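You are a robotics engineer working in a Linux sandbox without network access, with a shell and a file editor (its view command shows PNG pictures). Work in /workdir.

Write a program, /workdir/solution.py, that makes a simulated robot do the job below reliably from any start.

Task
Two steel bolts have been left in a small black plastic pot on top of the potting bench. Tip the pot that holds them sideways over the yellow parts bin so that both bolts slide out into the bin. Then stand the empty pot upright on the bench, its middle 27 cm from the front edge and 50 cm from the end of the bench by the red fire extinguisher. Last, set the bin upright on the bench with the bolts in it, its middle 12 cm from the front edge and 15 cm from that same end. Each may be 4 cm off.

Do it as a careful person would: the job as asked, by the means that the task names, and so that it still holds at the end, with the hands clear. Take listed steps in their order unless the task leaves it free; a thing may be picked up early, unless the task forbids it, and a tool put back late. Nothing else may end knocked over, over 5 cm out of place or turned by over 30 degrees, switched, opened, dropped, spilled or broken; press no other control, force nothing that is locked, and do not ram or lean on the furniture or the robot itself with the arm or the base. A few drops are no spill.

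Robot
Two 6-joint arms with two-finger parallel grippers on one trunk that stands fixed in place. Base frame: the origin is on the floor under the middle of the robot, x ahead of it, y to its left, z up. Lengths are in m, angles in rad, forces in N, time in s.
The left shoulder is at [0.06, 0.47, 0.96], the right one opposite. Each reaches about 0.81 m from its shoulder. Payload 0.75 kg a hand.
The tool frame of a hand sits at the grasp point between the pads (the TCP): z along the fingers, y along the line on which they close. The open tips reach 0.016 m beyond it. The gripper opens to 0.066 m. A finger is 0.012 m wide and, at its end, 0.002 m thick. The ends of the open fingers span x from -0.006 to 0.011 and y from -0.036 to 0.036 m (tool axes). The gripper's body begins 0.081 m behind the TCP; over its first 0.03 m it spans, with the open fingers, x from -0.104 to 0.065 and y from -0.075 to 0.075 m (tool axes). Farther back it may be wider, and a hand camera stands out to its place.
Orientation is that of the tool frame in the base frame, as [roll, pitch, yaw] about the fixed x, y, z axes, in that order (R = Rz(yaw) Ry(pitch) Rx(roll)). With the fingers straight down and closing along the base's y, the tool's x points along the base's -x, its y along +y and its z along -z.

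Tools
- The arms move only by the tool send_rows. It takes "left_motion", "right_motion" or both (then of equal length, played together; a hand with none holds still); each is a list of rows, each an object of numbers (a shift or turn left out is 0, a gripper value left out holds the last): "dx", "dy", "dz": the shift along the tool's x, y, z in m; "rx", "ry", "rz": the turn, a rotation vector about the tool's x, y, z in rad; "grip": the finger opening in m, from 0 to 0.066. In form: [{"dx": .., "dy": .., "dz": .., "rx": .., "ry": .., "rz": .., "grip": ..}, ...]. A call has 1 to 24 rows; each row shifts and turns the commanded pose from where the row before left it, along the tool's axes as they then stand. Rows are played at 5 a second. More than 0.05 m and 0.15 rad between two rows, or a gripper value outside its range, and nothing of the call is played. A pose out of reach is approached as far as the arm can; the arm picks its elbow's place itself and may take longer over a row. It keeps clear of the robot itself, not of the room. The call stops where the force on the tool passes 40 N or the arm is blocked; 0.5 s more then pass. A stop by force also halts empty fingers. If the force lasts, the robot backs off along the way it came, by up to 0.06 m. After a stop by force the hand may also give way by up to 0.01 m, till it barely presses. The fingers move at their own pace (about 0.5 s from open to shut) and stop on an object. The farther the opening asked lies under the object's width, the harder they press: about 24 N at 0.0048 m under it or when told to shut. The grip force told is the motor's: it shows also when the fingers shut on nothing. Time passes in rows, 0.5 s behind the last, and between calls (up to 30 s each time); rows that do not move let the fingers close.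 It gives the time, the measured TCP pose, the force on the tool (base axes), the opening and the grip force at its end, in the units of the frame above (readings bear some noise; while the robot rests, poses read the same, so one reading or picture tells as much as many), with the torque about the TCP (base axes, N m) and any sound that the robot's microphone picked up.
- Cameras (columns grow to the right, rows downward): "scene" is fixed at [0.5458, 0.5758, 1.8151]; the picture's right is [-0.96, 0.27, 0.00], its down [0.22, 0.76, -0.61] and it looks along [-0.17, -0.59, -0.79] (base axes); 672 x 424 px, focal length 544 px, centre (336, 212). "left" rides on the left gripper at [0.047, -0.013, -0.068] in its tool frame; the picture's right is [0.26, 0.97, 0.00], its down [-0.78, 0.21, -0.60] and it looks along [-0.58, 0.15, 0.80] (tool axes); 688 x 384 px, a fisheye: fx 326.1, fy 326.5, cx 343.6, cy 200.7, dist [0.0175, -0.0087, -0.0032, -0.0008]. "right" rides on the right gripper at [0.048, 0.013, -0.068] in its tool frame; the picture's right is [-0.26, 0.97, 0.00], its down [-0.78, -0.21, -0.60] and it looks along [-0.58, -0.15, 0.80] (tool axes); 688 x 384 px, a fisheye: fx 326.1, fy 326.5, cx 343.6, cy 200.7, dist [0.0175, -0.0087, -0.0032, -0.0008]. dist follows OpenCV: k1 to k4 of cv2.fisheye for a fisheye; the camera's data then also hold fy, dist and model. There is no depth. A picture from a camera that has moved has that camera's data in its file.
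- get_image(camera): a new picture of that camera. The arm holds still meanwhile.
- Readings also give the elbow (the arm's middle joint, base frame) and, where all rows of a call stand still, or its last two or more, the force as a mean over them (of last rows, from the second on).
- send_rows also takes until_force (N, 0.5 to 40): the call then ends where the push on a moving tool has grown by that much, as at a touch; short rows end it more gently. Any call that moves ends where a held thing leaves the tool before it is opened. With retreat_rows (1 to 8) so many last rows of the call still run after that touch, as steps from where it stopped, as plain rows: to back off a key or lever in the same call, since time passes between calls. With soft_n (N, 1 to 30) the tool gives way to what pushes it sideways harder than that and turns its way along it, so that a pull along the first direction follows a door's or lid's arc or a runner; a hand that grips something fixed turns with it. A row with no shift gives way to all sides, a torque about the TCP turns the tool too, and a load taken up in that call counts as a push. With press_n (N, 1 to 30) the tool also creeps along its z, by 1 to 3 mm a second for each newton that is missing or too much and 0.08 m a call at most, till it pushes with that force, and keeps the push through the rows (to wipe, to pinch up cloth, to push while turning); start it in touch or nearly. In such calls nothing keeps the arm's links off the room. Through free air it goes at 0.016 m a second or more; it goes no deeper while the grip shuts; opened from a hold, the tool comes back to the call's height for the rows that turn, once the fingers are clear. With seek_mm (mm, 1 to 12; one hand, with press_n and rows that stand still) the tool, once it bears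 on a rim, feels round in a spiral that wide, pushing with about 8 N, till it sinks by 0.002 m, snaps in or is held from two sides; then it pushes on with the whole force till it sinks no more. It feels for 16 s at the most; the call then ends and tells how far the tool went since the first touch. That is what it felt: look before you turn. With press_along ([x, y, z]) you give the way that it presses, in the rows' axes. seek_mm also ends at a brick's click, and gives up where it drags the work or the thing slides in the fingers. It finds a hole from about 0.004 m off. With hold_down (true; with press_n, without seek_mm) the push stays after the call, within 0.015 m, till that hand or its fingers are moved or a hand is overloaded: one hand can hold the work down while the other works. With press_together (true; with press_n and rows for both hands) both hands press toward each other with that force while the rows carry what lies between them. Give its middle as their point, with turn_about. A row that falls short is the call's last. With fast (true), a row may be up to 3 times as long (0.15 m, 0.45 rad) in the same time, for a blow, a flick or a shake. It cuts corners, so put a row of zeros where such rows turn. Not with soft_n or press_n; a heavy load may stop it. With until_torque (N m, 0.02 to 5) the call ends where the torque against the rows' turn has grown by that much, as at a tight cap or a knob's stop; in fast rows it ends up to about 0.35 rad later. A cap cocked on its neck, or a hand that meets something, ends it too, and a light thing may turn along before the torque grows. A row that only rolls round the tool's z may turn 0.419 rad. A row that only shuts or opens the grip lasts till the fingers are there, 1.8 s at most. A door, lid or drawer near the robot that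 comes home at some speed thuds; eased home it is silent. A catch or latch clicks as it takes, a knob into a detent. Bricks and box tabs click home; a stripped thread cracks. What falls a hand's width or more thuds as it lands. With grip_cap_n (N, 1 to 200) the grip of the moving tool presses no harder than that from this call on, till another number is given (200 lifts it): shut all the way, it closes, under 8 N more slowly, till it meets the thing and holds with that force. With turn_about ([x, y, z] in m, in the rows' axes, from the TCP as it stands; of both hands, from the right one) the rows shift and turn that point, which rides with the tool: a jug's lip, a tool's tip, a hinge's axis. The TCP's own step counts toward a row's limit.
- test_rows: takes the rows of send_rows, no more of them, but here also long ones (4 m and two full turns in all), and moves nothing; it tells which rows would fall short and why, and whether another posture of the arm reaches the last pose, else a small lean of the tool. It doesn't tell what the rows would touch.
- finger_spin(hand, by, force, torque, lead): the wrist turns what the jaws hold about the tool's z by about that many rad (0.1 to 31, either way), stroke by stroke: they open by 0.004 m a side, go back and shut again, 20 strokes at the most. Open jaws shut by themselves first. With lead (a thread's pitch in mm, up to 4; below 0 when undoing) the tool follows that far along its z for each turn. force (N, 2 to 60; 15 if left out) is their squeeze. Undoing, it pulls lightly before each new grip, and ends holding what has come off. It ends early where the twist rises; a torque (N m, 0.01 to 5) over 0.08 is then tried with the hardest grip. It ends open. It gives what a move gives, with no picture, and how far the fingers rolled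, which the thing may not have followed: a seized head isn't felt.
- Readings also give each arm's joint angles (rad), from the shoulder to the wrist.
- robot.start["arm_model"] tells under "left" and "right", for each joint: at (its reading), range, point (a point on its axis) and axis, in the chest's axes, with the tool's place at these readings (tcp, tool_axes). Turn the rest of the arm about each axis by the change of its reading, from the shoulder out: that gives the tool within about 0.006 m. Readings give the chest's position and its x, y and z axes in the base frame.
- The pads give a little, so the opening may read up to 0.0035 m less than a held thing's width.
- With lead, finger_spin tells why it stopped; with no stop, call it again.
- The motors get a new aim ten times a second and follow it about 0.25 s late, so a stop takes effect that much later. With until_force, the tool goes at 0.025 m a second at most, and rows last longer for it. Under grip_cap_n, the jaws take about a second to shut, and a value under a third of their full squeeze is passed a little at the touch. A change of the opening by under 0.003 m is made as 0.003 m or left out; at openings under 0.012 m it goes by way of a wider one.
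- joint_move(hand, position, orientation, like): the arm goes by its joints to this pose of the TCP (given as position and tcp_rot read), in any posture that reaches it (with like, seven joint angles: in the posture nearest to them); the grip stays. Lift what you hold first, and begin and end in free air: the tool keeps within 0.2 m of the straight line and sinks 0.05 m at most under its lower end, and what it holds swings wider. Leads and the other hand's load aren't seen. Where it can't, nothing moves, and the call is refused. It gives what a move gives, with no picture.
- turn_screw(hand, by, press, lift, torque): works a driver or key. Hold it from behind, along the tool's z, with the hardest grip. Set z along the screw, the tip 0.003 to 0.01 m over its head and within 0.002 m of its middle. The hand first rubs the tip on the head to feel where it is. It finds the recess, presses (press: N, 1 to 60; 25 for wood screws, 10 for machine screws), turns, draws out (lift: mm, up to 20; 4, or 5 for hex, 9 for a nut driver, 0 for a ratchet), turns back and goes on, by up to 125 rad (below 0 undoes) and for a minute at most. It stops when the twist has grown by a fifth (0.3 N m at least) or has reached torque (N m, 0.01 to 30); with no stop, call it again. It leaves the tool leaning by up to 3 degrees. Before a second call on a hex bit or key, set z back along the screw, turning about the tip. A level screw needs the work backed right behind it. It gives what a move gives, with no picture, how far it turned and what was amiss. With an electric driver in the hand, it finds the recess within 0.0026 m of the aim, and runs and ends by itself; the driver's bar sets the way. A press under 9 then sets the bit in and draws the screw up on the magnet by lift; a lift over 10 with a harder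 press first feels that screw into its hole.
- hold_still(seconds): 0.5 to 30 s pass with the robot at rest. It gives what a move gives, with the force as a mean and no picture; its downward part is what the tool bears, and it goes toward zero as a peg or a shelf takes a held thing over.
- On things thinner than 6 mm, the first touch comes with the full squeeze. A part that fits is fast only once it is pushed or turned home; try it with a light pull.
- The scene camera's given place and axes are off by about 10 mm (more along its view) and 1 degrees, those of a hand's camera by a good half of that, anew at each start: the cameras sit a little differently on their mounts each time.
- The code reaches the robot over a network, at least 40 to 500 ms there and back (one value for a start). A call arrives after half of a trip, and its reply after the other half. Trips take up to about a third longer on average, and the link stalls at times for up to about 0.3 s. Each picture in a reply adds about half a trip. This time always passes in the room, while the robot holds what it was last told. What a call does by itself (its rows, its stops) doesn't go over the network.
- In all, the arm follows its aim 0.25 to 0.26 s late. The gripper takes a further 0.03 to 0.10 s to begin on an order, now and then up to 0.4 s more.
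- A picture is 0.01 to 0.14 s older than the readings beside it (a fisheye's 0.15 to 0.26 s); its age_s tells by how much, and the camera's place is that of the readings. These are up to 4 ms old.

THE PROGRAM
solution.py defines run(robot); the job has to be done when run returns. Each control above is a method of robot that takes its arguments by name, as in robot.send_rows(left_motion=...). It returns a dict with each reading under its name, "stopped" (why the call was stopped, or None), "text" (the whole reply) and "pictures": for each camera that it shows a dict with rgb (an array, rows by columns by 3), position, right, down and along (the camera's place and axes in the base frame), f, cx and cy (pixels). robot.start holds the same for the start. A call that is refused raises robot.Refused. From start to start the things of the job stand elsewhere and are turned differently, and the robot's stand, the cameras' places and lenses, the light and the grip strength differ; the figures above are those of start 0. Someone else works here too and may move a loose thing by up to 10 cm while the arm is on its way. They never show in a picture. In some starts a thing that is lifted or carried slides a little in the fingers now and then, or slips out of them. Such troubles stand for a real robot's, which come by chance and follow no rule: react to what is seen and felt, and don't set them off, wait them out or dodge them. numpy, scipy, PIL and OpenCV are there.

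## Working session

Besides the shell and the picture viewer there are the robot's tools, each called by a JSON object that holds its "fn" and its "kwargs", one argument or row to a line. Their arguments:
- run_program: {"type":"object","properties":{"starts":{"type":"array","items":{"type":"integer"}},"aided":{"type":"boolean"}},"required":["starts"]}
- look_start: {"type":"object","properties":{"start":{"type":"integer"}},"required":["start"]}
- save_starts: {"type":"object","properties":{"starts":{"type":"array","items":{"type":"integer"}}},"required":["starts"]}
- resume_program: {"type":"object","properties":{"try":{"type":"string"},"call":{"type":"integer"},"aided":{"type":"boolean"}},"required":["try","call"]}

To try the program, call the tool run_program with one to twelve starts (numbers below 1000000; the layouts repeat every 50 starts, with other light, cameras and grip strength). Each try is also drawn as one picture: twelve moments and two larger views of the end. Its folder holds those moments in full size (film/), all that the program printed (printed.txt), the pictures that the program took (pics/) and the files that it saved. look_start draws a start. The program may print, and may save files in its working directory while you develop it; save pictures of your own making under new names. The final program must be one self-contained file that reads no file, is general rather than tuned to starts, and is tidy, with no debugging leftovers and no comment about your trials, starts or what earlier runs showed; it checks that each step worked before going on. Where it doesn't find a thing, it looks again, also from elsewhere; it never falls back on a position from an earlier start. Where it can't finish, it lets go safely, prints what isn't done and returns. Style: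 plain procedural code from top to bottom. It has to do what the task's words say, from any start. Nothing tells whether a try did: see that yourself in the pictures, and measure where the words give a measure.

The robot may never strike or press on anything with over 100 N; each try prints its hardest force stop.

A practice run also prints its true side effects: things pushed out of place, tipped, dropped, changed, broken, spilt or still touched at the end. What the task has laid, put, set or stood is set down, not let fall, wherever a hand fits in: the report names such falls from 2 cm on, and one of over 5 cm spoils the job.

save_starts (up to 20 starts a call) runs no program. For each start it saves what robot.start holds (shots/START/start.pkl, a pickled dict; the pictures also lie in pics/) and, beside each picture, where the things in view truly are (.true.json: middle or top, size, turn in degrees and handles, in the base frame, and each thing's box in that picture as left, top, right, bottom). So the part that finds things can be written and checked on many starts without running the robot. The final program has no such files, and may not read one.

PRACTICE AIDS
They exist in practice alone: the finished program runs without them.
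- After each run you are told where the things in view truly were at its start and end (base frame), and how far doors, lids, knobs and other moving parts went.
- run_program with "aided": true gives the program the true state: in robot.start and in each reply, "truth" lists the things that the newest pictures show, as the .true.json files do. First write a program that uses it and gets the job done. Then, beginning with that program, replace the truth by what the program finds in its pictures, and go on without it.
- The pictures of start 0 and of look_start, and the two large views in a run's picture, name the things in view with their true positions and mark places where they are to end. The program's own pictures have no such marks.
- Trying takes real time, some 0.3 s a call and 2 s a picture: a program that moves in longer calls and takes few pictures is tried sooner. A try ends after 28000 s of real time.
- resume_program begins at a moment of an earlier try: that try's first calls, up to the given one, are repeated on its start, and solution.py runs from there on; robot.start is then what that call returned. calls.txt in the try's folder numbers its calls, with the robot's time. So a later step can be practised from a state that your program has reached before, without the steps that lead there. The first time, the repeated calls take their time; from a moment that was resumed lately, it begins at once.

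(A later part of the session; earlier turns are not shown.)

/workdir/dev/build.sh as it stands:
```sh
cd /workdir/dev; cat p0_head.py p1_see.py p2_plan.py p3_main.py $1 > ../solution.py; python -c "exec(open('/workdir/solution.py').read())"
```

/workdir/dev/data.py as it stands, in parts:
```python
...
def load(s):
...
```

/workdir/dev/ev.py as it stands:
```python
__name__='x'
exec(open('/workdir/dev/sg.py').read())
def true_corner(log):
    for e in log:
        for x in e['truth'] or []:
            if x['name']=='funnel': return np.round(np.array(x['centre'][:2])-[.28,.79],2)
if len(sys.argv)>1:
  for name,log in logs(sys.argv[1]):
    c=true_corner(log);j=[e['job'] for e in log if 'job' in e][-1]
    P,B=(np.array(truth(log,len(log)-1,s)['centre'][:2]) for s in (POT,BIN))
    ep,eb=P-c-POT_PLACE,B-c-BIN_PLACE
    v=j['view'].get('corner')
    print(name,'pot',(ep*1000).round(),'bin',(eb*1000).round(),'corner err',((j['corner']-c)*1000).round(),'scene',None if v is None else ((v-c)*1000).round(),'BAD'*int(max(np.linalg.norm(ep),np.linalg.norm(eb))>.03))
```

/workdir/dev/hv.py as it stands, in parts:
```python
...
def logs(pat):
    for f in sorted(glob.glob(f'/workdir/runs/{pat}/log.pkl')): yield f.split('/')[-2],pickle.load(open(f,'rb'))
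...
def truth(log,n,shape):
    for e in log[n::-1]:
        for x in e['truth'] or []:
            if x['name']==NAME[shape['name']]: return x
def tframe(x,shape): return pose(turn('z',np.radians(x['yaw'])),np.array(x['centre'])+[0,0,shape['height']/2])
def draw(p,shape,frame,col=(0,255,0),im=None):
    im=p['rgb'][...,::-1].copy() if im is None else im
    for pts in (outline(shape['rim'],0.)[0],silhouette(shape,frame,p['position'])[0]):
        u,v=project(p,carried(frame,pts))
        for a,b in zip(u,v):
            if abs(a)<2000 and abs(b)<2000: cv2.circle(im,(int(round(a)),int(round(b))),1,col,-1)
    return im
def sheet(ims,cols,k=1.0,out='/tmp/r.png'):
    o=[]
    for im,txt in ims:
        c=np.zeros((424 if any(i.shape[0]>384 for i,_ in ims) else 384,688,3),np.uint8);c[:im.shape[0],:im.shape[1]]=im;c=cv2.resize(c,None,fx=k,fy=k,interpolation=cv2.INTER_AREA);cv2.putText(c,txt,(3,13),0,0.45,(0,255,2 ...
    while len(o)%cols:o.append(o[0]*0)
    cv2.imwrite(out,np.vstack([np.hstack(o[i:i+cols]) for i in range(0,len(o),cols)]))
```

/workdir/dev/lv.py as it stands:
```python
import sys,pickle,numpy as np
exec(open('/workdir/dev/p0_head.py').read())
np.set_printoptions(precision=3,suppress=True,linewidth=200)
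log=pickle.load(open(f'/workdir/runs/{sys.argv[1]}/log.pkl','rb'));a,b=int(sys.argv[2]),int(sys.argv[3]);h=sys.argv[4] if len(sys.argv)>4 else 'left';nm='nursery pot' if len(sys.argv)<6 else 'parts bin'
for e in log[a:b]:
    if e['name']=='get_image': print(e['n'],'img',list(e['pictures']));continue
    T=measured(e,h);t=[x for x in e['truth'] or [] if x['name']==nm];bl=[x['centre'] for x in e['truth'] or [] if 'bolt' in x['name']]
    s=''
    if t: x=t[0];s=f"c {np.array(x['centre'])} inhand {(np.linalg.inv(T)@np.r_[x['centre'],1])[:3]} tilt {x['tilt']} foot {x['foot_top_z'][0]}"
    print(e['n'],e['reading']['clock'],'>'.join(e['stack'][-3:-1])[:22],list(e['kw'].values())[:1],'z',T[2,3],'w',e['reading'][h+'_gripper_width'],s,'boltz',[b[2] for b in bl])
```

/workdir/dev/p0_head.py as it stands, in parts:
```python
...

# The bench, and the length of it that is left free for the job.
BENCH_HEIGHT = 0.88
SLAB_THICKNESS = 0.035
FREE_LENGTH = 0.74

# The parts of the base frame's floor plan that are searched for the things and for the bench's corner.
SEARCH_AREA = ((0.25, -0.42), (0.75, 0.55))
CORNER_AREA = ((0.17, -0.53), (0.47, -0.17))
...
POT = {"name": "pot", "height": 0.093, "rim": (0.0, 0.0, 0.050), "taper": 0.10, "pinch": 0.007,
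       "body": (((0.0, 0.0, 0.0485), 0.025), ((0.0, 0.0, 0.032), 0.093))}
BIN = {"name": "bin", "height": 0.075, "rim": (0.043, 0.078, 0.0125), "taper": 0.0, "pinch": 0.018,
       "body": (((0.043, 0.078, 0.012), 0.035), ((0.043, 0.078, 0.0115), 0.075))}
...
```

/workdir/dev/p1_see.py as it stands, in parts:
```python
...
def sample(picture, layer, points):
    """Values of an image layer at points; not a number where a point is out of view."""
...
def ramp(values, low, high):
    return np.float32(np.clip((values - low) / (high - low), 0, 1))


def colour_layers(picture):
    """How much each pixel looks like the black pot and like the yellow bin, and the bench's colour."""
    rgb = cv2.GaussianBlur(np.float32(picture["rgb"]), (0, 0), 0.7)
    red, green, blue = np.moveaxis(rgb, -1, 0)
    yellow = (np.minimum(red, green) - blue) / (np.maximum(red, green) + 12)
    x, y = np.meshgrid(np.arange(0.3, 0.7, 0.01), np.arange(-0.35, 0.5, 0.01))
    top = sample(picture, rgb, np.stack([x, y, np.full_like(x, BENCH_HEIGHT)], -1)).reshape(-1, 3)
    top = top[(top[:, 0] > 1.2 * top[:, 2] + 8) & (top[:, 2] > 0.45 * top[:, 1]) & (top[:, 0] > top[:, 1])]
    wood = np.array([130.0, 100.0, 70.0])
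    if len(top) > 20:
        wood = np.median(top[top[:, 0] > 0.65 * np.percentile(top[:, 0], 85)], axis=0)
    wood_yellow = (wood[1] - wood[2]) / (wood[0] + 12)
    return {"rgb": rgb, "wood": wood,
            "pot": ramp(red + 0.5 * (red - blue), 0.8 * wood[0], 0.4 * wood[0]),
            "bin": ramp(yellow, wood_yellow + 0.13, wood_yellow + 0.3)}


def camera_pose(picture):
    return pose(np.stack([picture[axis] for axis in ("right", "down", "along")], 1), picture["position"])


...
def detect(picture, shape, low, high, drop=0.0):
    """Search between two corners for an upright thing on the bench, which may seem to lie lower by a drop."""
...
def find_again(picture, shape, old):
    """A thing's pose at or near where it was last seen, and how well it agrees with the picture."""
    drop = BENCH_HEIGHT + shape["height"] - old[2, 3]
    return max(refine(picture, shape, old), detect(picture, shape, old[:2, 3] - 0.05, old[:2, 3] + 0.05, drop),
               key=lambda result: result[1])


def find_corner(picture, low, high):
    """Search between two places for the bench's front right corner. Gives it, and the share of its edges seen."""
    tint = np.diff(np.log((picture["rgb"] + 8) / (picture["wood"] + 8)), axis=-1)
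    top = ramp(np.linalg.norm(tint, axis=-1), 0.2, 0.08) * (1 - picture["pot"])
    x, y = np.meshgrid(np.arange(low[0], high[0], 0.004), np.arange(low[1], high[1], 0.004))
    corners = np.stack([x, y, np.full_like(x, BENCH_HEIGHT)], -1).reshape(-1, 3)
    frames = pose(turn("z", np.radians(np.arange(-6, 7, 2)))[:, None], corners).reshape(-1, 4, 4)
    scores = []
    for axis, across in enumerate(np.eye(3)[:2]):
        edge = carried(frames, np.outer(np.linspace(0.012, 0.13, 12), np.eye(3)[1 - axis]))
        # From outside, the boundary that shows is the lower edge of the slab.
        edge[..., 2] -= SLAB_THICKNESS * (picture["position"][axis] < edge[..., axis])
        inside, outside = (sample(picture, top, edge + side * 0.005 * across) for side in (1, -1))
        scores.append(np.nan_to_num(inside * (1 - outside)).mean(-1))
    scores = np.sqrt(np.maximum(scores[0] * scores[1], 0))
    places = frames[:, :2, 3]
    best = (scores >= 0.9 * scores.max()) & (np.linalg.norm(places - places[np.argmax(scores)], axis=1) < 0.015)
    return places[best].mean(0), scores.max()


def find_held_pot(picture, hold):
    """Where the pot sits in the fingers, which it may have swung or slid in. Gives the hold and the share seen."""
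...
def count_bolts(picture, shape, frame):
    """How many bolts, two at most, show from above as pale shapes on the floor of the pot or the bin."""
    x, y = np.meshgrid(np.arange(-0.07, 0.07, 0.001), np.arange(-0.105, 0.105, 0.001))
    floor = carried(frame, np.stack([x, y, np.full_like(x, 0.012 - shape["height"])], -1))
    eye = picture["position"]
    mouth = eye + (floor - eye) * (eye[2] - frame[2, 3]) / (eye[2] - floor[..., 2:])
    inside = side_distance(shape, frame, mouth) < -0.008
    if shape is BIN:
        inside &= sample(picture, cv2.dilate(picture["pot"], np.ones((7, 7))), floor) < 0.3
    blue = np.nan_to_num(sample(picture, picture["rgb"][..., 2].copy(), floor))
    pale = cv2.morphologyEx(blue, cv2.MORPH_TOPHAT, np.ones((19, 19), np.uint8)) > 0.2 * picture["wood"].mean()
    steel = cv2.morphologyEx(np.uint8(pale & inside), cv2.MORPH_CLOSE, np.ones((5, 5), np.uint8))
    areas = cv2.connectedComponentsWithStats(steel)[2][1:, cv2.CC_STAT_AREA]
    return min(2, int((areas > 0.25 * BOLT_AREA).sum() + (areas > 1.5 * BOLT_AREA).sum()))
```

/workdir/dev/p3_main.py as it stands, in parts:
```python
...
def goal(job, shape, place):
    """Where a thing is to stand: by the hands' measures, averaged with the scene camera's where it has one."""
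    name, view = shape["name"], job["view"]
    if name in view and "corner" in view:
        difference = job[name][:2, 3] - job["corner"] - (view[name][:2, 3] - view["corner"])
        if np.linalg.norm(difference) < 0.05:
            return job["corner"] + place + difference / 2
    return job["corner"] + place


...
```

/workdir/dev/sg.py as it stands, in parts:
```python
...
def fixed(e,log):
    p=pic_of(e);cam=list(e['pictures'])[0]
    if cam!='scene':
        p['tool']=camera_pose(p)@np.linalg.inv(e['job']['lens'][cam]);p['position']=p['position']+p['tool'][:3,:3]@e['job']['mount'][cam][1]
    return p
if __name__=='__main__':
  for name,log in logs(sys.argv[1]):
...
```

```bash
cd /workdir/dev; sed -i 's/if np.linalg.norm(difference) < 0.05:/if np.linalg.norm(difference) < 0.035:/' p3_main.py; sh build.sh dbg.py; cd ..; python dev/lv.py 014_start9 40 50;  python dev/lv.py 014_start13 20 28
```

```text
40 img ['left']
41 74.3 move_pot>take [1] z 0.956 w 0.0659 c [0.404 0.253 0.926] inhand [-0.025  0.034  0.022] tilt 0 foot 0.88 boltz [0.893, 0.902]
42 75.5 take>set_grip [1] z 0.9552 w 0.012 c [0.405 0.258 0.929] inhand [-0.024  0.03   0.017] tilt 5 foot 0.878 boltz [0.895, 0.903]
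43 77.9 move_pot>lift [7] z 1.044 w 0.0 c [0.429 0.265 0.926] inhand [-0.074 -0.004  0.093] tilt 0 foot 0.88 boltz [0.893, 0.895]
44 78.9 release>set_grip [1] z 1.0435 w 0.04 c [0.429 0.265 0.926] inhand [-0.074 -0.002  0.092] tilt 0 foot 0.88 boltz [0.893, 0.895]
45 80.5 let_go>release [5] z 1.1014 w 0.04 c [0.429 0.265 0.926] inhand [-0.111 -0.012  0.136] tilt 0 foot 0.88 boltz [0.893, 0.895]
46 85.1 park>travel [20] z 1.153 w 0.0659 c [0.429 0.265 0.926] inhand [-0.131 -0.202  0.226] tilt 0 foot 0.88 boltz [0.893, 0.895]
47 img ['scene']
48 90.7 call_up>travel [17] z 1.0877 w 0.0659 c [0.429 0.265 0.926] inhand [-0.041 -0.035  0.16 ] tilt 0 foot 0.88 boltz [0.893, 0.895]
49 img ['left']
20 img ['left']
21 42.7 move_pot>take [2] z 0.9593 w 0.066 c [0.419 0.253 0.926] inhand [-0.025  0.04   0.027] tilt 0 foot 0.88 boltz [0.893, 0.902]
22 44.0 take>set_grip [1] z 0.9583 w 0.0101 c [0.42  0.257 0.928] inhand [-0.025  0.036  0.023] tilt 4 foot 0.879 boltz [0.895, 0.903]
23 46.4 move_pot>lift [7] z 1.0293 w 0.0 c [0.423 0.257 0.926] inhand [-0.073  0.024  0.078] tilt 0 foot 0.88 boltz [0.893, 0.897]
24 47.5 release>set_grip [1] z 1.0292 w 0.04 c [0.423 0.257 0.926] inhand [-0.073  0.024  0.078] tilt 0 foot 0.88 boltz [0.893, 0.897]
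25 49.3 let_go>release [5] z 1.0864 w 0.04 c [0.423 0.257 0.926] inhand [-0.11   0.017  0.121] tilt 0 foot 0.88 boltz [0.893, 0.897]
26 54.1 park>travel [20] z 1.1552 w 0.066 c [0.423 0.257 0.926] inhand [-0.123 -0.21   0.23 ] tilt 0 foot 0.88 boltz [0.893, 0.897]
27 img ['scene']
```

{"fn": "run_program", "kwargs": {
  "starts": [4,5,15,16,17,18,19,20,23,25,26,27],
  "aided": true
}}

```text
start 4: the program ran to its end; ended at 29 s after 20 calls; force stops 0; side effects: none; picture: runs/015_start4/film.png
truly, at the start (base frame, m): nursery pot middle [0.384, 0.153, 0.926], turned 0.0 degrees; parts bin middle [0.383, -0.07, 0.917], turned -13.0 degrees; medium hex bolt middle [0.383, 0.156, 0.893], turned 26.0 degrees; medium hex bolt middle [0.388, 0.161, 0.902], turned -24.0 degrees; potting bench top top [0.58, 0.67, 0.88], turned 0.0 degrees; measuring jug middle [0.39, 0.55, 0.952], turned -90.0 degrees; funnel middle [0.55, 0.39, 0.942], turned 0.0 degrees; clay pot middle [0.38, 0.75, 0.927], turned 0.0 degrees; plant food cap middle [0.67, 0.53, 1.038], turned -90.0 degrees; plant food bottle middle [0.67, 0.53, 0.955], turned -90.0 degrees
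truly, at the end (base frame, m): nursery pot middle [0.384, 0.153, 0.926], turned 0.0 degrees; parts bin middle [0.383, -0.07, 0.917], turned -13.0 degrees; medium hex bolt middle [0.383, 0.156, 0.893], turned 26.0 degrees; medium hex bolt middle [0.388, 0.161, 0.902], turned -24.0 degrees; potting bench top top [0.58, 0.67, 0.88], turned 0.0 degrees; measuring jug middle [0.39, 0.55, 0.952], turned -90.0 degrees; funnel middle [0.55, 0.39, 0.942], turned 0.0 degrees; clay pot middle [0.38, 0.75, 0.927], turned 0.0 degrees; plant food cap middle [0.67, 0.53, 1.038], turned -90.0 degrees; plant food bottle middle [0.67, 0.53, 0.955], turned -90.0 degrees
Giving up: the bench's corner by the fire extinguisher wasn't found
Not done: tip both bolts from the pot into the bin; stand the pot at its place; set the bin at its place
corner None tips 0 bolts {}

start 5: the program ran to its end; ended at 161 s after 88 calls; force stops 0; side effects: none; picture: runs/015_start5/film.png
truly, at the start (base frame, m): nursery pot middle [0.488, 0.253, 0.926], turned 0.0 degrees; parts bin middle [0.468, 0.035, 0.917], turned 14.0 degrees; medium hex bolt middle [0.487, 0.256, 0.893], turned 26.0 degrees; medium hex bolt middle [0.492, 0.261, 0.902], turned -24.0 degrees; measuring jug middle [0.44, 0.65, 0.952], turned -90.0 degrees; funnel middle [0.6, 0.49, 0.942], turned 0.0 degrees
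truly, at the end (base frame, m): nursery pot middle [0.599, 0.209, 0.927], turned 5.0 degrees; parts bin middle [0.442, -0.139, 0.917], turned 16.0 degrees; medium hex bolt middle [0.412, -0.101, 0.89], turned 94.0 degrees; medium hex bolt middle [0.452, -0.083, 0.892], turned 38.0 degrees; measuring jug middle [0.44, 0.65, 0.952], turned -90.0 degrees; funnel middle [0.6, 0.49, 0.942], turned 0.0 degrees
Done: the bolts are in the bin, pot and bin stand at their places.
corner [ 0.321 -0.293] tips 1 bolts {'bin': 2, 'pot': 0}

start 15: the program ran to its end; ended at 206 s after 120 calls; force stops 0; side effects: none; picture: runs/015_start15/film.png
truly, at the start (base frame, m): nursery pot middle [0.512, 0.093, 0.926], turned 0.0 degrees; parts bin middle [0.516, -0.093, 0.917], turned 152.0 degrees; medium hex bolt middle [0.511, 0.096, 0.893], turned 26.0 degrees; medium hex bolt middle [0.516, 0.101, 0.902], turned -24.0 degrees; potting bench top top [0.68, 0.67, 0.88], turned 0.0 degrees; measuring jug middle [0.49, 0.55, 0.952], turned -90.0 degrees; clay pot middle [0.48, 0.75, 0.927], turned 0.0 degrees; funnel middle [0.65, 0.39, 0.942], turned 0.0 degrees
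truly, at the end (base frame, m): nursery pot middle [0.649, 0.114, 0.927], turned -3.0 degrees; parts bin middle [0.493, -0.248, 0.917], turned 167.0 degrees; medium hex bolt middle [0.473, -0.287, 0.892], turned -63.0 degrees; medium hex bolt middle [0.504, -0.312, 0.89], turned -140.0 degrees; measuring jug middle [0.49, 0.55, 0.952], turned -90.0 degrees; funnel middle [0.65, 0.39, 0.942], turned 0.0 degrees
Done: the bolts are in the bin, pot and bin stand at their places.
corner [ 0.374 -0.392] tips 1 bolts {'bin': 2, 'pot': 0}

start 16: the program ran to its end; ended at 158 s after 90 calls; force stops 0; side effects: none; picture: runs/015_start16/film.png
truly, at the start (base frame, m): nursery pot middle [0.459, 0.253, 0.926], turned 0.0 degrees; parts bin middle [0.488, 0.074, 0.917], turned 27.0 degrees; medium hex bolt middle [0.458, 0.256, 0.893], turned 26.0 degrees; medium hex bolt middle [0.463, 0.261, 0.902], turned -24.0 degrees; potting bench top top [0.68, 0.77, 0.88], turned 0.0 degrees
truly, at the end (base frame, m): nursery pot middle [0.636, 0.196, 0.927], turned 1.0 degrees; parts bin middle [0.487, -0.158, 0.917], turned 12.0 degrees; medium hex bolt middle [0.458, -0.144, 0.89], turned 139.0 degrees; medium hex bolt middle [0.454, -0.22, 0.89], turned 111.0 degrees
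Done: the bolts are in the bin, pot and bin stand at their places.
corner [ 0.365 -0.304] tips 1 bolts {'bin': 1, 'pot': 0}

start 17: the program ran to its end; ended at 161 s after 83 calls; force stops 0; side effects: none; picture: runs/015_start17/film.png
truly, at the start (base frame, m): nursery pot middle [0.412, 0.202, 0.926], turned 0.0 degrees; parts bin middle [0.409, -0.018, 0.917], turned -89.0 degrees; medium hex bolt middle [0.411, 0.205, 0.893], turned 26.0 degrees; medium hex bolt middle [0.416, 0.21, 0.902], turned -24.0 degrees; measuring jug middle [0.39, 0.65, 0.952], turned -90.0 degrees; funnel middle [0.55, 0.49, 0.942], turned 0.0 degrees; plant food cap middle [0.67, 0.63, 1.038], turned -90.0 degrees
truly, at the end (base frame, m): nursery pot middle [0.543, 0.202, 0.927], turned 8.0 degrees; parts bin middle [0.389, -0.143, 0.917], turned -90.0 degrees; medium hex bolt middle [0.342, -0.17, 0.889], turned -36.0 degrees; medium hex bolt middle [0.331, -0.125, 0.889], turned 23.0 degrees; funnel middle [0.55, 0.49, 0.942], turned 0.0 degrees
Done: the bolts are in the bin, pot and bin stand at their places.
corner [ 0.268 -0.298] tips 1 bolts {'bin': 2, 'pot': 0}

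start 18: the program ran to its end; ended at 157 s after 88 calls; force stops 0; side effects: none; picture: runs/015_start18/film.png
truly, at the start (base frame, m): nursery pot middle [0.462, 0.295, 0.926], turned 0.0 degrees; parts bin middle [0.461, 0.086, 0.917], turned -164.0 degrees; medium hex bolt middle [0.461, 0.298, 0.893], turned 26.0 degrees; medium hex bolt middle [0.466, 0.303, 0.902], turned -24.0 degrees
truly, at the end (base frame, m): nursery pot middle [0.6, 0.206, 0.927], turned -39.0 degrees; parts bin middle [0.444, -0.145, 0.917], turned -156.0 degrees; medium hex bolt middle [0.415, -0.108, 0.89], turned -72.0 degrees; medium hex bolt middle [0.444, -0.081, 0.892], turned 108.0 degrees; potting bench top top [0.63, 0.77, 0.88], turned 0.0 degrees; measuring jug middle [0.44, 0.65, 0.952], turned -90.0 degrees; funnel middle [0.6, 0.49, 0.942], turned 0.0 degrees
Done: the bolts are in the bin, pot and bin stand at their places.
corner [ 0.318 -0.295] tips 1 bolts {'bin': 2, 'pot': 0}

start 19: the program ran to its end; ended at 265 s after 149 calls; force stops 0; side effects: none; picture: runs/015_start19/film.png
truly, at the start (base frame, m): nursery pot middle [0.412, 0.201, 0.926], turned 0.0 degrees; parts bin middle [0.395, 0.025, 0.917], turned 139.0 degrees; medium hex bolt middle [0.411, 0.204, 0.893], turned 26.0 degrees; medium hex bolt middle [0.416, 0.209, 0.902], turned -24.0 degrees; potting bench top top [0.58, 0.67, 0.88], turned 0.0 degrees; measuring jug middle [0.39, 0.55, 0.952], turned -90.0 degrees; funnel middle [0.55, 0.39, 0.942], turned 0.0 degrees; clay pot middle [0.38, 0.75, 0.927], turned 0.0 degrees; plant food cap middle [0.67, 0.53, 1.038], turned -90.0 degrees; plant food bottle middle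 [0.67, 0.53, 0.955], turned -90.0 degrees
truly, at the end (base frame, m): nursery pot middle [0.547, 0.091, 0.927], turned -9.0 degrees; parts bin middle [0.401, -0.258, 0.917], turned 91.0 degrees; medium hex bolt middle [0.362, -0.276, 0.889], turned 4.0 degrees; medium hex bolt middle [0.334, -0.3, 0.923], turned -105.0 degrees; funnel middle [0.55, 0.39, 0.942], turned 0.0 degrees
Done: the bolts are in the bin, pot and bin stand at their places.
corner [ 0.273 -0.401] tips 1 bolts {'bin': 2, 'pot': 0}

start 20: the program ran to its end; ended at 162 s after 89 calls; force stops 0; side effects: none; picture: runs/015_start20/film.png
truly, at the start (base frame, m): nursery pot middle [0.347, 0.203, 0.926], turned 0.0 degrees; parts bin middle [0.374, 0.042, 0.917], turned -87.0 degrees; medium hex bolt middle [0.346, 0.206, 0.893], turned 26.0 degrees; medium hex bolt middle [0.351, 0.211, 0.902], turned -24.0 degrees
truly, at the end (base frame, m): nursery pot middle [0.547, 0.146, 0.927], turned 2.0 degrees; parts bin middle [0.39, -0.204, 0.917], turned -96.0 degrees; medium hex bolt middle [0.343, -0.21, 0.892], turned 13.0 degrees; medium hex bolt middle [0.364, -0.222, 0.892], turned 21.0 degrees; potting bench top top [0.58, 0.72, 0.88], turned 0.0 degrees; measuring jug middle [0.39, 0.6, 0.952], turned -90.0 degrees; funnel middle [0.55, 0.44, 0.942], turned 0.0 degrees; clay pot middle [0.38, 0.8, 0.927], turned 0.0 degrees
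Done: the bolts are in the bin, pot and bin stand at their places.
corner [ 0.271 -0.362] tips 1 bolts {'bin': 1, 'pot': 0}

start 23: the program ran to its end; ended at 169 s after 91 calls; force stops 0; side effects: none; picture: runs/015_start23/film.png
truly, at the start (base frame, m): nursery pot middle [0.482, 0.203, 0.926], turned 0.0 degrees; parts bin middle [0.465, -0.066, 0.917], turned -2.0 degrees; medium hex bolt middle [0.481, 0.206, 0.893], turned 26.0 degrees; medium hex bolt middle [0.486, 0.211, 0.902], turned -24.0 degrees; potting bench top top [0.68, 0.72, 0.88], turned 0.0 degrees; measuring jug middle [0.49, 0.6, 0.952], turned -90.0 degrees; funnel middle [0.65, 0.44, 0.942], turned 0.0 degrees; clay pot middle [0.48, 0.8, 0.927], turned 0.0 degrees
truly, at the end (base frame, m): nursery pot middle [0.642, 0.149, 0.927], turned -5.0 degrees; parts bin middle [0.489, -0.193, 0.917], turned -3.0 degrees; medium hex bolt middle [0.508, -0.205, 0.892], turned -20.0 degrees; medium hex bolt middle [0.442, -0.245, 0.888], turned 90.0 degrees; funnel middle [0.65, 0.44, 0.942], turned 0.0 degrees
Done: the bolts are in the bin, pot and bin stand at their places.
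corner [ 0.367 -0.341] tips 1 bolts {'bin': 2, 'pot': 0}

start 25: the program ran to its end; ended at 172 s after 89 calls; force stops 0; side effects: none; picture: runs/015_start25/film.png
truly, at the start (base frame, m): nursery pot middle [0.512, 0.194, 0.926], turned 0.0 degrees; parts bin middle [0.503, 0.051, 0.917], turned 77.0 degrees; medium hex bolt middle [0.511, 0.197, 0.893], turned 26.0 degrees; medium hex bolt middle [0.516, 0.202, 0.902], turned -24.0 degrees
truly, at the end (base frame, m): nursery pot middle [0.651, 0.196, 0.927], turned 10.0 degrees; parts bin middle [0.498, -0.155, 0.917], turned 72.0 degrees; medium hex bolt middle [0.511, -0.121, 0.89], turned -31.0 degrees; medium hex bolt middle [0.486, -0.184, 0.892], turned -3.0 degrees; funnel middle [0.65, 0.49, 0.942], turned 0.0 degrees
Done: the bolts are in the bin, pot and bin stand at their places.
corner [ 0.366 -0.305] tips 1 bolts {'bin': 2, 'pot': 0}

start 26: the program ran to its end; ended at 159 s after 86 calls; force stops 0; side effects: none; picture: runs/015_start26/film.png
truly, at the start (base frame, m): nursery pot middle [0.462, 0.163, 0.926], turned 0.0 degrees; parts bin middle [0.461, -0.097, 0.917], turned 114.0 degrees; medium hex bolt middle [0.461, 0.166, 0.893], turned 26.0 degrees; medium hex bolt middle [0.466, 0.171, 0.902], turned -24.0 degrees; potting bench top top [0.63, 0.72, 0.88], turned 0.0 degrees; measuring jug middle [0.44, 0.6, 0.952], turned -90.0 degrees; funnel middle [0.6, 0.44, 0.942], turned 0.0 degrees; clay pot middle [0.43, 0.8, 0.927], turned 0.0 degrees; plant food cap middle [0.72, 0.58, 1.038], turned -90.0 degrees
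truly, at the end (base frame, m): nursery pot middle [0.59, 0.134, 0.927], turned 10.0 degrees; parts bin middle [0.439, -0.22, 0.917], turned 84.0 degrees; medium hex bolt middle [0.413, -0.233, 0.892], turned 70.0 degrees; medium hex bolt middle [0.477, -0.206, 0.89], turned -27.0 degrees; funnel middle [0.6, 0.44, 0.942], turned 0.0 degrees
Done: the bolts are in the bin, pot and bin stand at their places.
corner [ 0.32  -0.365] tips 1 bolts {'bin': 2, 'pot': 0}

start 27: the program ran to its end; ended at 173 s after 86 calls; force stops 0; side effects: none; picture: runs/015_start27/film.png
truly, at the start (base frame, m): nursery pot middle [0.472, 0.203, 0.926], turned 0.0 degrees; parts bin middle [0.472, -0.049, 0.917], turned -89.0 degrees; medium hex bolt middle [0.471, 0.206, 0.893], turned 26.0 degrees; medium hex bolt middle [0.476, 0.211, 0.902], turned -24.0 degrees; potting bench top top [0.68, 0.72, 0.88], turned 0.0 degrees; measuring jug middle [0.49, 0.6, 0.952], turned -90.0 degrees; funnel middle [0.65, 0.44, 0.942], turned 0.0 degrees; clay pot middle [0.48, 0.8, 0.927], turned 0.0 degrees
truly, at the end (base frame, m): nursery pot middle [0.644, 0.158, 0.927], turned -1.0 degrees; parts bin middle [0.493, -0.198, 0.917], turned -86.0 degrees; medium hex bolt middle [0.454, -0.194, 0.89], turned -120.0 degrees; funnel middle [0.65, 0.44, 0.942], turned 0.0 degrees
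Done: the bolts are in the bin, pot and bin stand at their places.
corner [ 0.376 -0.346] tips 1 bolts {'bin': 2, 'pot': 0}
```

```bash
cd /workdir; python - <<'E'
s=open('dev/sg.py').read()
s=s.replace("p['position']=p['position']+p['tool'][:3,:3]@e['job']['mount'][cam][1]\n","p['position']=p['position']+p['tool'][:3,:3]@e['job']['mount'][cam][1]\n        p['rgb']=cv2.imdecode(e['pictures'][cam]['rgb'],1);p.update(colour_layers(p))\n")
open('dev/sg.py','w').write(s)
E
python - <<'E'
__name__='x'
exec(open('/workdir/dev/sg.py').read())
for name,log in list(logs('015_start4'))+list(logs('014_start4')):
    for e in log:
        if e['name']=='get_image' and 'measure_corner' in e['stack']:
            p=fixed(e,log);print(name,e['n'],p['position'],p['wood'],find_corner(p,*CORNER_AREA))
name,log=next(logs('015_start27'))
for e in log[35:]:
    b=[x['centre'] for x in e['truth'] or [] if 'bolt' in x['name']]
    if e['name']=='get_image':print(e['n'],e['stack'][-4:-2],b)
E
python dev/ev.py '015_start[125]*'
```

```text
015_start4 3 [ 0.29  -0.389  1.114] [130. 100.  70.] (array([ 0.441, -0.492]), np.float32(0.07339697))
015_start4 6 [ 0.337 -0.334  1.112] [156.818 148.186 122.821] (array([ 0.267, -0.4  ]), np.float32(0.91287094))
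015_start4 9 [ 0.287 -0.384  1.111] [130. 100.  70.] (array([ 0.438, -0.488]), np.float32(0.07738485))
015_start4 12 [ 0.339 -0.229  1.112] [148.202 139.766 115.042] (array([ 0.266, -0.402]), np.float32(0.94359154))
015_start4 15 [ 0.424 -0.364  1.113] [129.092 116.747  88.51 ] (array([ 0.27 , -0.401]), np.float32(0.50121874))
015_start4 18 [ 0.279 -0.404  1.118] [130. 100.  70.] (array([ 0.432, -0.514]), np.float32(0.07442756))
014_start4 3 [ 0.291 -0.389  1.113] [130. 100.  70.] (array([ 0.442, -0.499]), np.float32(0.0703768))
014_start4 6 [ 0.336 -0.334  1.112] [157.06  147.909 123.001] (array([ 0.266, -0.401]), np.float32(0.91287094))
014_start4 9 [ 0.285 -0.384  1.111] [130. 100.  70.] (array([ 0.44 , -0.495]), np.float32(0.076209426))
014_start4 12 [ 0.339 -0.229  1.112] [147.867 138.741 113.67 ] (array([ 0.266, -0.401]), np.float32(0.93422174))
014_start4 15 [ 0.295 -0.23   1.109] [138.152 129.386 105.85 ] (array([ 0.264, -0.406]), np.float32(0.7202489))
35 ['stand_pot', 'check_hold'] []
49 ['take_stock', 'overview'] [[0.43, -0.05, 0.89]]
51 ['measure_thing', 'look_down'] [[0.43, -0.05, 0.89]]
54 ['measure_thing', 'look_down'] [[0.397, -0.045, 0.89], [0.43, -0.05, 0.89]]
56 ['take_stock', 'overview'] [[0.397, -0.045, 0.89], [0.43, -0.05, 0.89]]
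59 ['take', 'sight'] [[0.397, -0.045, 0.89], [0.43, -0.05, 0.89]]
63 ['take', 'sight'] [[0.397, -0.045, 0.89], [0.43, -0.05, 0.89]]
82 ['take_stock', 'overview'] [[0.421, -0.188, 0.89], [0.454, -0.194, 0.89]]
84 ['measure_thing', 'look_down'] [[0.421, -0.188, 0.89], [0.454, -0.194, 0.89]]
86 ['take_stock', 'overview'] [[0.421, -0.188, 0.89], [0.454, -0.194, 0.89]]
015_start15 pot [ 9. 14.] bin [3. 2.] corner err [4. 8.] scene [ 6. -6.] 
015_start16 pot [-4. -4.] bin [-3. -8.] corner err [-5. -4.] scene [ -7. -10.] 
015_start17 pot [3. 2.] bin [-1.  7.] corner err [-2.  2.] scene [13. 11.] 
015_start18 pot [10.  6.] bin [4. 5.] corner err [-2.  5.] scene [-10.  20.] 
015_start19 pot [ 7. -9.] bin [11. -8.] corner err [ 3. -1.] scene [  6. 182.] 
015_start20 pot [ 7. -4.] bin [ 0. -4.] corner err [  1. -12.] scene [24. 20.] 
015_start23 pot [ 2. -1.] bin [-1.  7.] corner err [-3.  9.] scene [21.  5.] 
015_start25 pot [11. -4.] bin [ 8. -5.] corner err [-4. -5.] scene [12. -6.] 
015_start26 pot [ -0. -16.] bin [ -1. -20.] corner err [  0. -15.] scene [-19. 167.] 
015_start27 pot [4. 8.] bin [3. 2.] corner err [6. 4.] scene [17. -2.] 
015_start5 pot [9. 9.] bin [ 2. 11.] corner err [1. 7.] scene [ 6. 13.] 
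```

```bash
cd /workdir/dev; cp p1_see.py /tmp/p1_old.py; python - <<'E'
s=open('p1_see.py').read()
old=s[s.index("def colour_layers"):s.index("def camera_pose")]
new='''def bench_colour(picture, rgb):
    """The colour of the bare bench top in a picture: the commonest of the warm, lit colours there, yellow aside."""
    x, y = np.meshgrid(np.arange(0.3, 0.7, 0.008), np.arange(-0.35, 0.5, 0.008))
    top = sample(picture, rgb, np.stack([x, y, np.full_like(x, BENCH_HEIGHT)], -1)).reshape(-1, 3)
    top = top[(top[:, 0] > top[:, 2] + 3) & (top[:, 2] > 0.45 * top[:, 1])]
    if len(top) < 20:
        return WOOD
    top = top[top[:, 0] > 0.6 * np.percentile(top[:, 0], 80)]
    warmth = 1 - top[:, 2] / top[:, 0]
    return np.median(top[warmth > np.percentile(warmth, 65) - 0.07], axis=0)


def colour_layers(picture):
    """The picture, balanced by the bench's colour, and how much each pixel looks like the pot and like the bin."""
    rgb = cv2.GaussianBlur(np.float32(picture["rgb"]), (0, 0), 0.7)
    rgb = np.float32(rgb * WOOD / bench_colour(picture, rgb))
    red, green, blue = np.moveaxis(rgb, -1, 0)
    return {"rgb": rgb, "pot": ramp(red + 0.5 * (red - blue), 128, 64),
            "bin": ramp((np.minimum(red, green) - blue) / (np.maximum(red, green) + 12), 0.30, 0.47)}


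'''
s=s.replace(old,new)
s=s.replace('(picture["wood"] + 8)','(WOOD + 8)').replace('> 0.2 * picture["wood"].mean()','> 0.2 * WOOD.mean()')
open('p1_see.py','w').write(s)
s=open('p0_head.py').read()
s=s.replace("# The bench, and the length of it that is left free for the job.","# The bench, the length of it that is left free for the job, and its colour in a balanced picture.").replace("FREE_LENGTH = 0.74\n","FREE_LENGTH = 0.74\nWOOD = np.array([160.0, 133.0, 104.0])\n")
open('p0_head.py','w').write(s)
E
cat > tall.py <<'E'
__name__='x'
exec(open('/workdir/dev/sg.py').read())
exec(open('/workdir/dev/ev.py').read().split('if len(sys.argv)')[0])
from multiprocessing import Pool
def prep(e,gain):
    cam=list(e['pictures'])[0];p=dict(e['pictures'][cam]);p['rgb']=np.clip(cv2.imdecode(p['rgb'],1)*np.array(gain),0,255)
    if cam!='scene':
        p['tool']=camera_pose(p)@np.linalg.inv(e['job']['lens'][cam]);p['position']=p['position']+p['tool'][:3,:3]@e['job']['mount'][cam][1]
    p['w']=bench_colour(p,np.float32(p['rgb']));p.update(colour_layers(p));return p
def one(a):
    f,gain=a;name=f.split('/')[-2];log=pickle.load(open(f,'rb'));c=true_corner(log);out=[]
    for e in log:
        if e['name']!='get_image': continue
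        st=e['stack'];p=prep(e,gain)
        def add(kind,err,share): out.append((kind,name,e['n'],float(err),float(share),p['w']))
        if 'measure_corner' in st and c is not None:
            if np.linalg.norm(p['position'][:2]-c)<.07: k,s=find_corner(p,c-.13,c+.13);add('corner',np.linalg.norm(k-c),s)
        elif 'measure_thing' in st:
            for sh in (POT,BIN):
                t=tframe(truth(log,e['n'],sh),sh)
                if np.linalg.norm(t[:2,3]-p['position'][:2])<.05:
                    k,s=detect(p,sh,t[:2,3]-.16,t[:2,3]+.16);add('look'+sh['name'],1 if k is None else np.linalg.norm((k-t)[:2,3]),s)
        elif 'sight' in st:
            sh=BIN if 'move_bin' in st else POT;t=tframe(truth(log,e['n'],sh),sh)
            k,s=find_again(p,sh,e['job'][sh['name']]);add('sight'+sh['name'],np.linalg.norm((k-t)[:2,3]),s)
        elif 'check_hold' in st: add('hold',0,find_held_pot(p,e['job']['load']['hold'])[1])
        elif 'overview' in st and e['n']<3:
            for sh in (POT,BIN):
                t=tframe(truth(log,e['n'],sh),sh);k,s=detect(p,sh,*SEARCH_AREA);add('scene'+sh['name'],1 if k is None else np.linalg.norm((k-t)[:2,3]),s)
    return out
__name__='__main__'
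files=sorted(glob.glob(f'/workdir/runs/{sys.argv[1]}/log.pkl'))
import __main__;__main__.one=one;one.__module__='__main__'
for gain in eval(sys.argv[2]):
    with Pool(4) as pool: R=sum(pool.map(one,[(f,gain) for f in files]),[])
    print('gain',gain);W=np.array([r[5] for r in R]);w=1-W[:,2]/W[:,0];print(' warmth',np.percentile(w,[0,1,50,99,100]),'red',np.percentile(W[:,0],[0,1,50,99,100]))
    for kind in sorted({r[0] for r in R}):
        Q=[r for r in R if r[0]==kind];e=np.array([r[3] for r in Q]);s=np.array([r[4] for r in Q]);lo=min(Q,key=lambda r:r[4]);hi=max(Q,key=lambda r:r[3])
        print(f'  {kind:9s} n{len(Q):4d} err mean {e.mean()*1000:.1f} max {e.max()*1000:.0f} {hi[1:3]} share mean {s.mean():.2f} p5 {np.percentile(s,5):.2f} min {s.min():.2f} {lo[1:3]}')
E
nproc; time python tall.py '01[2345]_*' '[(1,1,1),(.92,1,1.08),(1.08,1,.9)]'
```

```text
2
gain (1, 1, 1)
 warmth [0.128 0.186 0.34  0.49  0.508] red [108.941 120.721 156.797 218.94  234.118]
  corner    n  39 err mean 8.1 max 21 ('014_start14', 3) share mean 0.88 p5 0.68 min 0.64 ('014_start9', 3)
  hold      n  67 err mean 0.0 max 0 ('012_start45', 80) share mean 0.51 p5 0.34 min 0.27 ('014_start4', 36)
  lookbin   n 131 err mean 8.7 max 32 ('012_start45', 112) share mean 0.70 p5 0.53 min 0.39 ('013_start31', 122)
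  lookpot   n  86 err mean 10.7 max 140 ('014_start5', 168) share mean 0.90 p5 0.77 min 0.21 ('014_start5', 134)
  scenebin  n  34 err mean 18.3 max 43 ('014_start9', 1) share mean 0.73 p5 0.53 min 0.50 ('014_start9', 1)
  scenepot  n  34 err mean 22.9 max 253 ('014_start12', 1) share mean 0.74 p5 0.59 min 0.52 ('015_start18', 2)
  sightbin  n  88 err mean 7.3 max 16 ('012_start6', 15) share mean 0.59 p5 0.44 min 0.33 ('014_start9', 123)
  sightpot  n 141 err mean 7.7 max 18 ('012_start6', 42) share mean 0.75 p5 0.56 min 0.43 ('013_start22', 46)
gain (0.92, 1, 1.08)
 warmth [0.041 0.059 0.227 0.403 0.423] red [100.226 111.068 143.52  201.55  215.389]
  corner    n  39 err mean 8.1 max 21 ('014_start14', 3) share mean 0.88 p5 0.68 min 0.64 ('014_start9', 3)
  hold      n  67 err mean 0.0 max 0 ('012_start45', 80) share mean 0.51 p5 0.34 min 0.27 ('014_start4', 36)
  lookbin   n 131 err mean 8.7 max 32 ('012_start45', 112) share mean 0.70 p5 0.54 min 0.38 ('013_start31', 122)
  lookpot   n  86 err mean 10.7 max 140 ('014_start5', 134) share mean 0.90 p5 0.77 min 0.21 ('014_start5', 134)
  scenebin  n  34 err mean 18.3 max 43 ('014_start9', 1) share mean 0.73 p5 0.53 min 0.50 ('014_start9', 1)
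  scenepot  n  34 err mean 22.9 max 253 ('014_start12', 1) share mean 0.74 p5 0.59 min 0.52 ('015_start18', 2)
  sightbin  n  88 err mean 7.2 max 16 ('012_start6', 15) share mean 0.59 p5 0.44 min 0.33 ('014_start9', 123)
  sightpot  n 141 err mean 7.7 max 18 ('012_start6', 42) share mean 0.75 p5 0.56 min 0.43 ('013_start22', 46)
gain (1.08, 1, 0.9)
 warmth [0.273 0.321 0.449 0.575 0.59 ] red [117.484 130.22  169.494 233.289 252.848]
  corner    n  39 err mean 8.2 max 21 ('014_start14', 3) share mean 0.88 p5 0.68 min 0.64 ('014_start9', 3)
  hold      n  67 err mean 0.0 max 0 ('012_start45', 80) share mean 0.51 p5 0.34 min 0.27 ('014_start4', 36)
  lookbin   n 131 err mean 8.8 max 26 ('012_start45', 112) share mean 0.70 p5 0.54 min 0.39 ('013_start31', 122)
  lookpot   n  86 err mean 10.7 max 139 ('014_start5', 134) share mean 0.90 p5 0.77 min 0.21 ('014_start5', 134)
  scenebin  n  34 err mean 18.4 max 43 ('014_start9', 1) share mean 0.74 p5 0.53 min 0.50 ('014_start9', 1)
  scenepot  n  34 err mean 22.9 max 253 ('014_start12', 1) share mean 0.74 p5 0.59 min 0.52 ('015_start18', 2)
  sightbin  n  88 err mean 7.2 max 16 ('012_start6', 15) share mean 0.59 p5 0.44 min 0.33 ('015_start15', 97)
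  sightpot  n 141 err mean 7.7 max 18 ('012_start6', 42) share mean 0.75 p5 0.56 min 0.43 ('013_start22', 46)
real	7m7.612s
user	13m18.149s
sys	0m34.895s
```

```bash
cd /workdir; python - <<'E'
__name__='x'
exec(open('/workdir/dev/sg.py').read())
ims=[]
for run,n,sh in (('014_start5',134,POT),('014_start12',1,POT),('013_start31',122,BIN),('014_start9',123,BIN),('012_start45',112,BIN),('014_start9',3,None)):
    name,log=next(logs(run));e=log[n];p=fixed(e,log);raw=cv2.imdecode(list(e['pictures'].values())[0]['rgb'],1)
    print(run,n,bench_colour(p,np.float32(raw)),e['stack'])
    im=raw[...,::-1].copy()
    if sh:
        t=tframe(truth(log,n,sh),sh);k,s=detect(p,sh,*(SEARCH_AREA if n<3 else (t[:2,3]-.16,t[:2,3]+.16)));im=draw(p,sh,t,(0,0,255),im);im=draw(p,sh,k,(0,255,0),im)
    ims+=[(im,f'{run} {n}'),(np.uint8(255*np.stack([p['pot'],p['bin'],p['bin']],-1)),'')]
sheet(ims,4,0.7)
E
```

```text
014_start5 134 [152.22  125.335 101.297] ['do_step', 'take_stock', 'measure_thing', 'look_down', 'snap', 'snap']
014_start12 1 [164.188 134.37  106.597] ['overview', 'snap', 'snap']
013_start31 122 [189.098 155.047 124.339] ['do_step', 'take_stock', 'measure_thing', 'look_down', 'snap', 'snap']
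014_start9 123 [219.376 176.344 130.281] ['do_step', 'move_bin', 'take', 'sight', 'snap', 'snap']
012_start45 112 [179.997 149.774 117.357] ['do_step', 'take_stock', 'measure_thing', 'look_down', 'snap', 'snap']
014_start9 3 [207.621 162.78  113.562] ['measure_corner', 'look_down', 'snap', 'snap']
```

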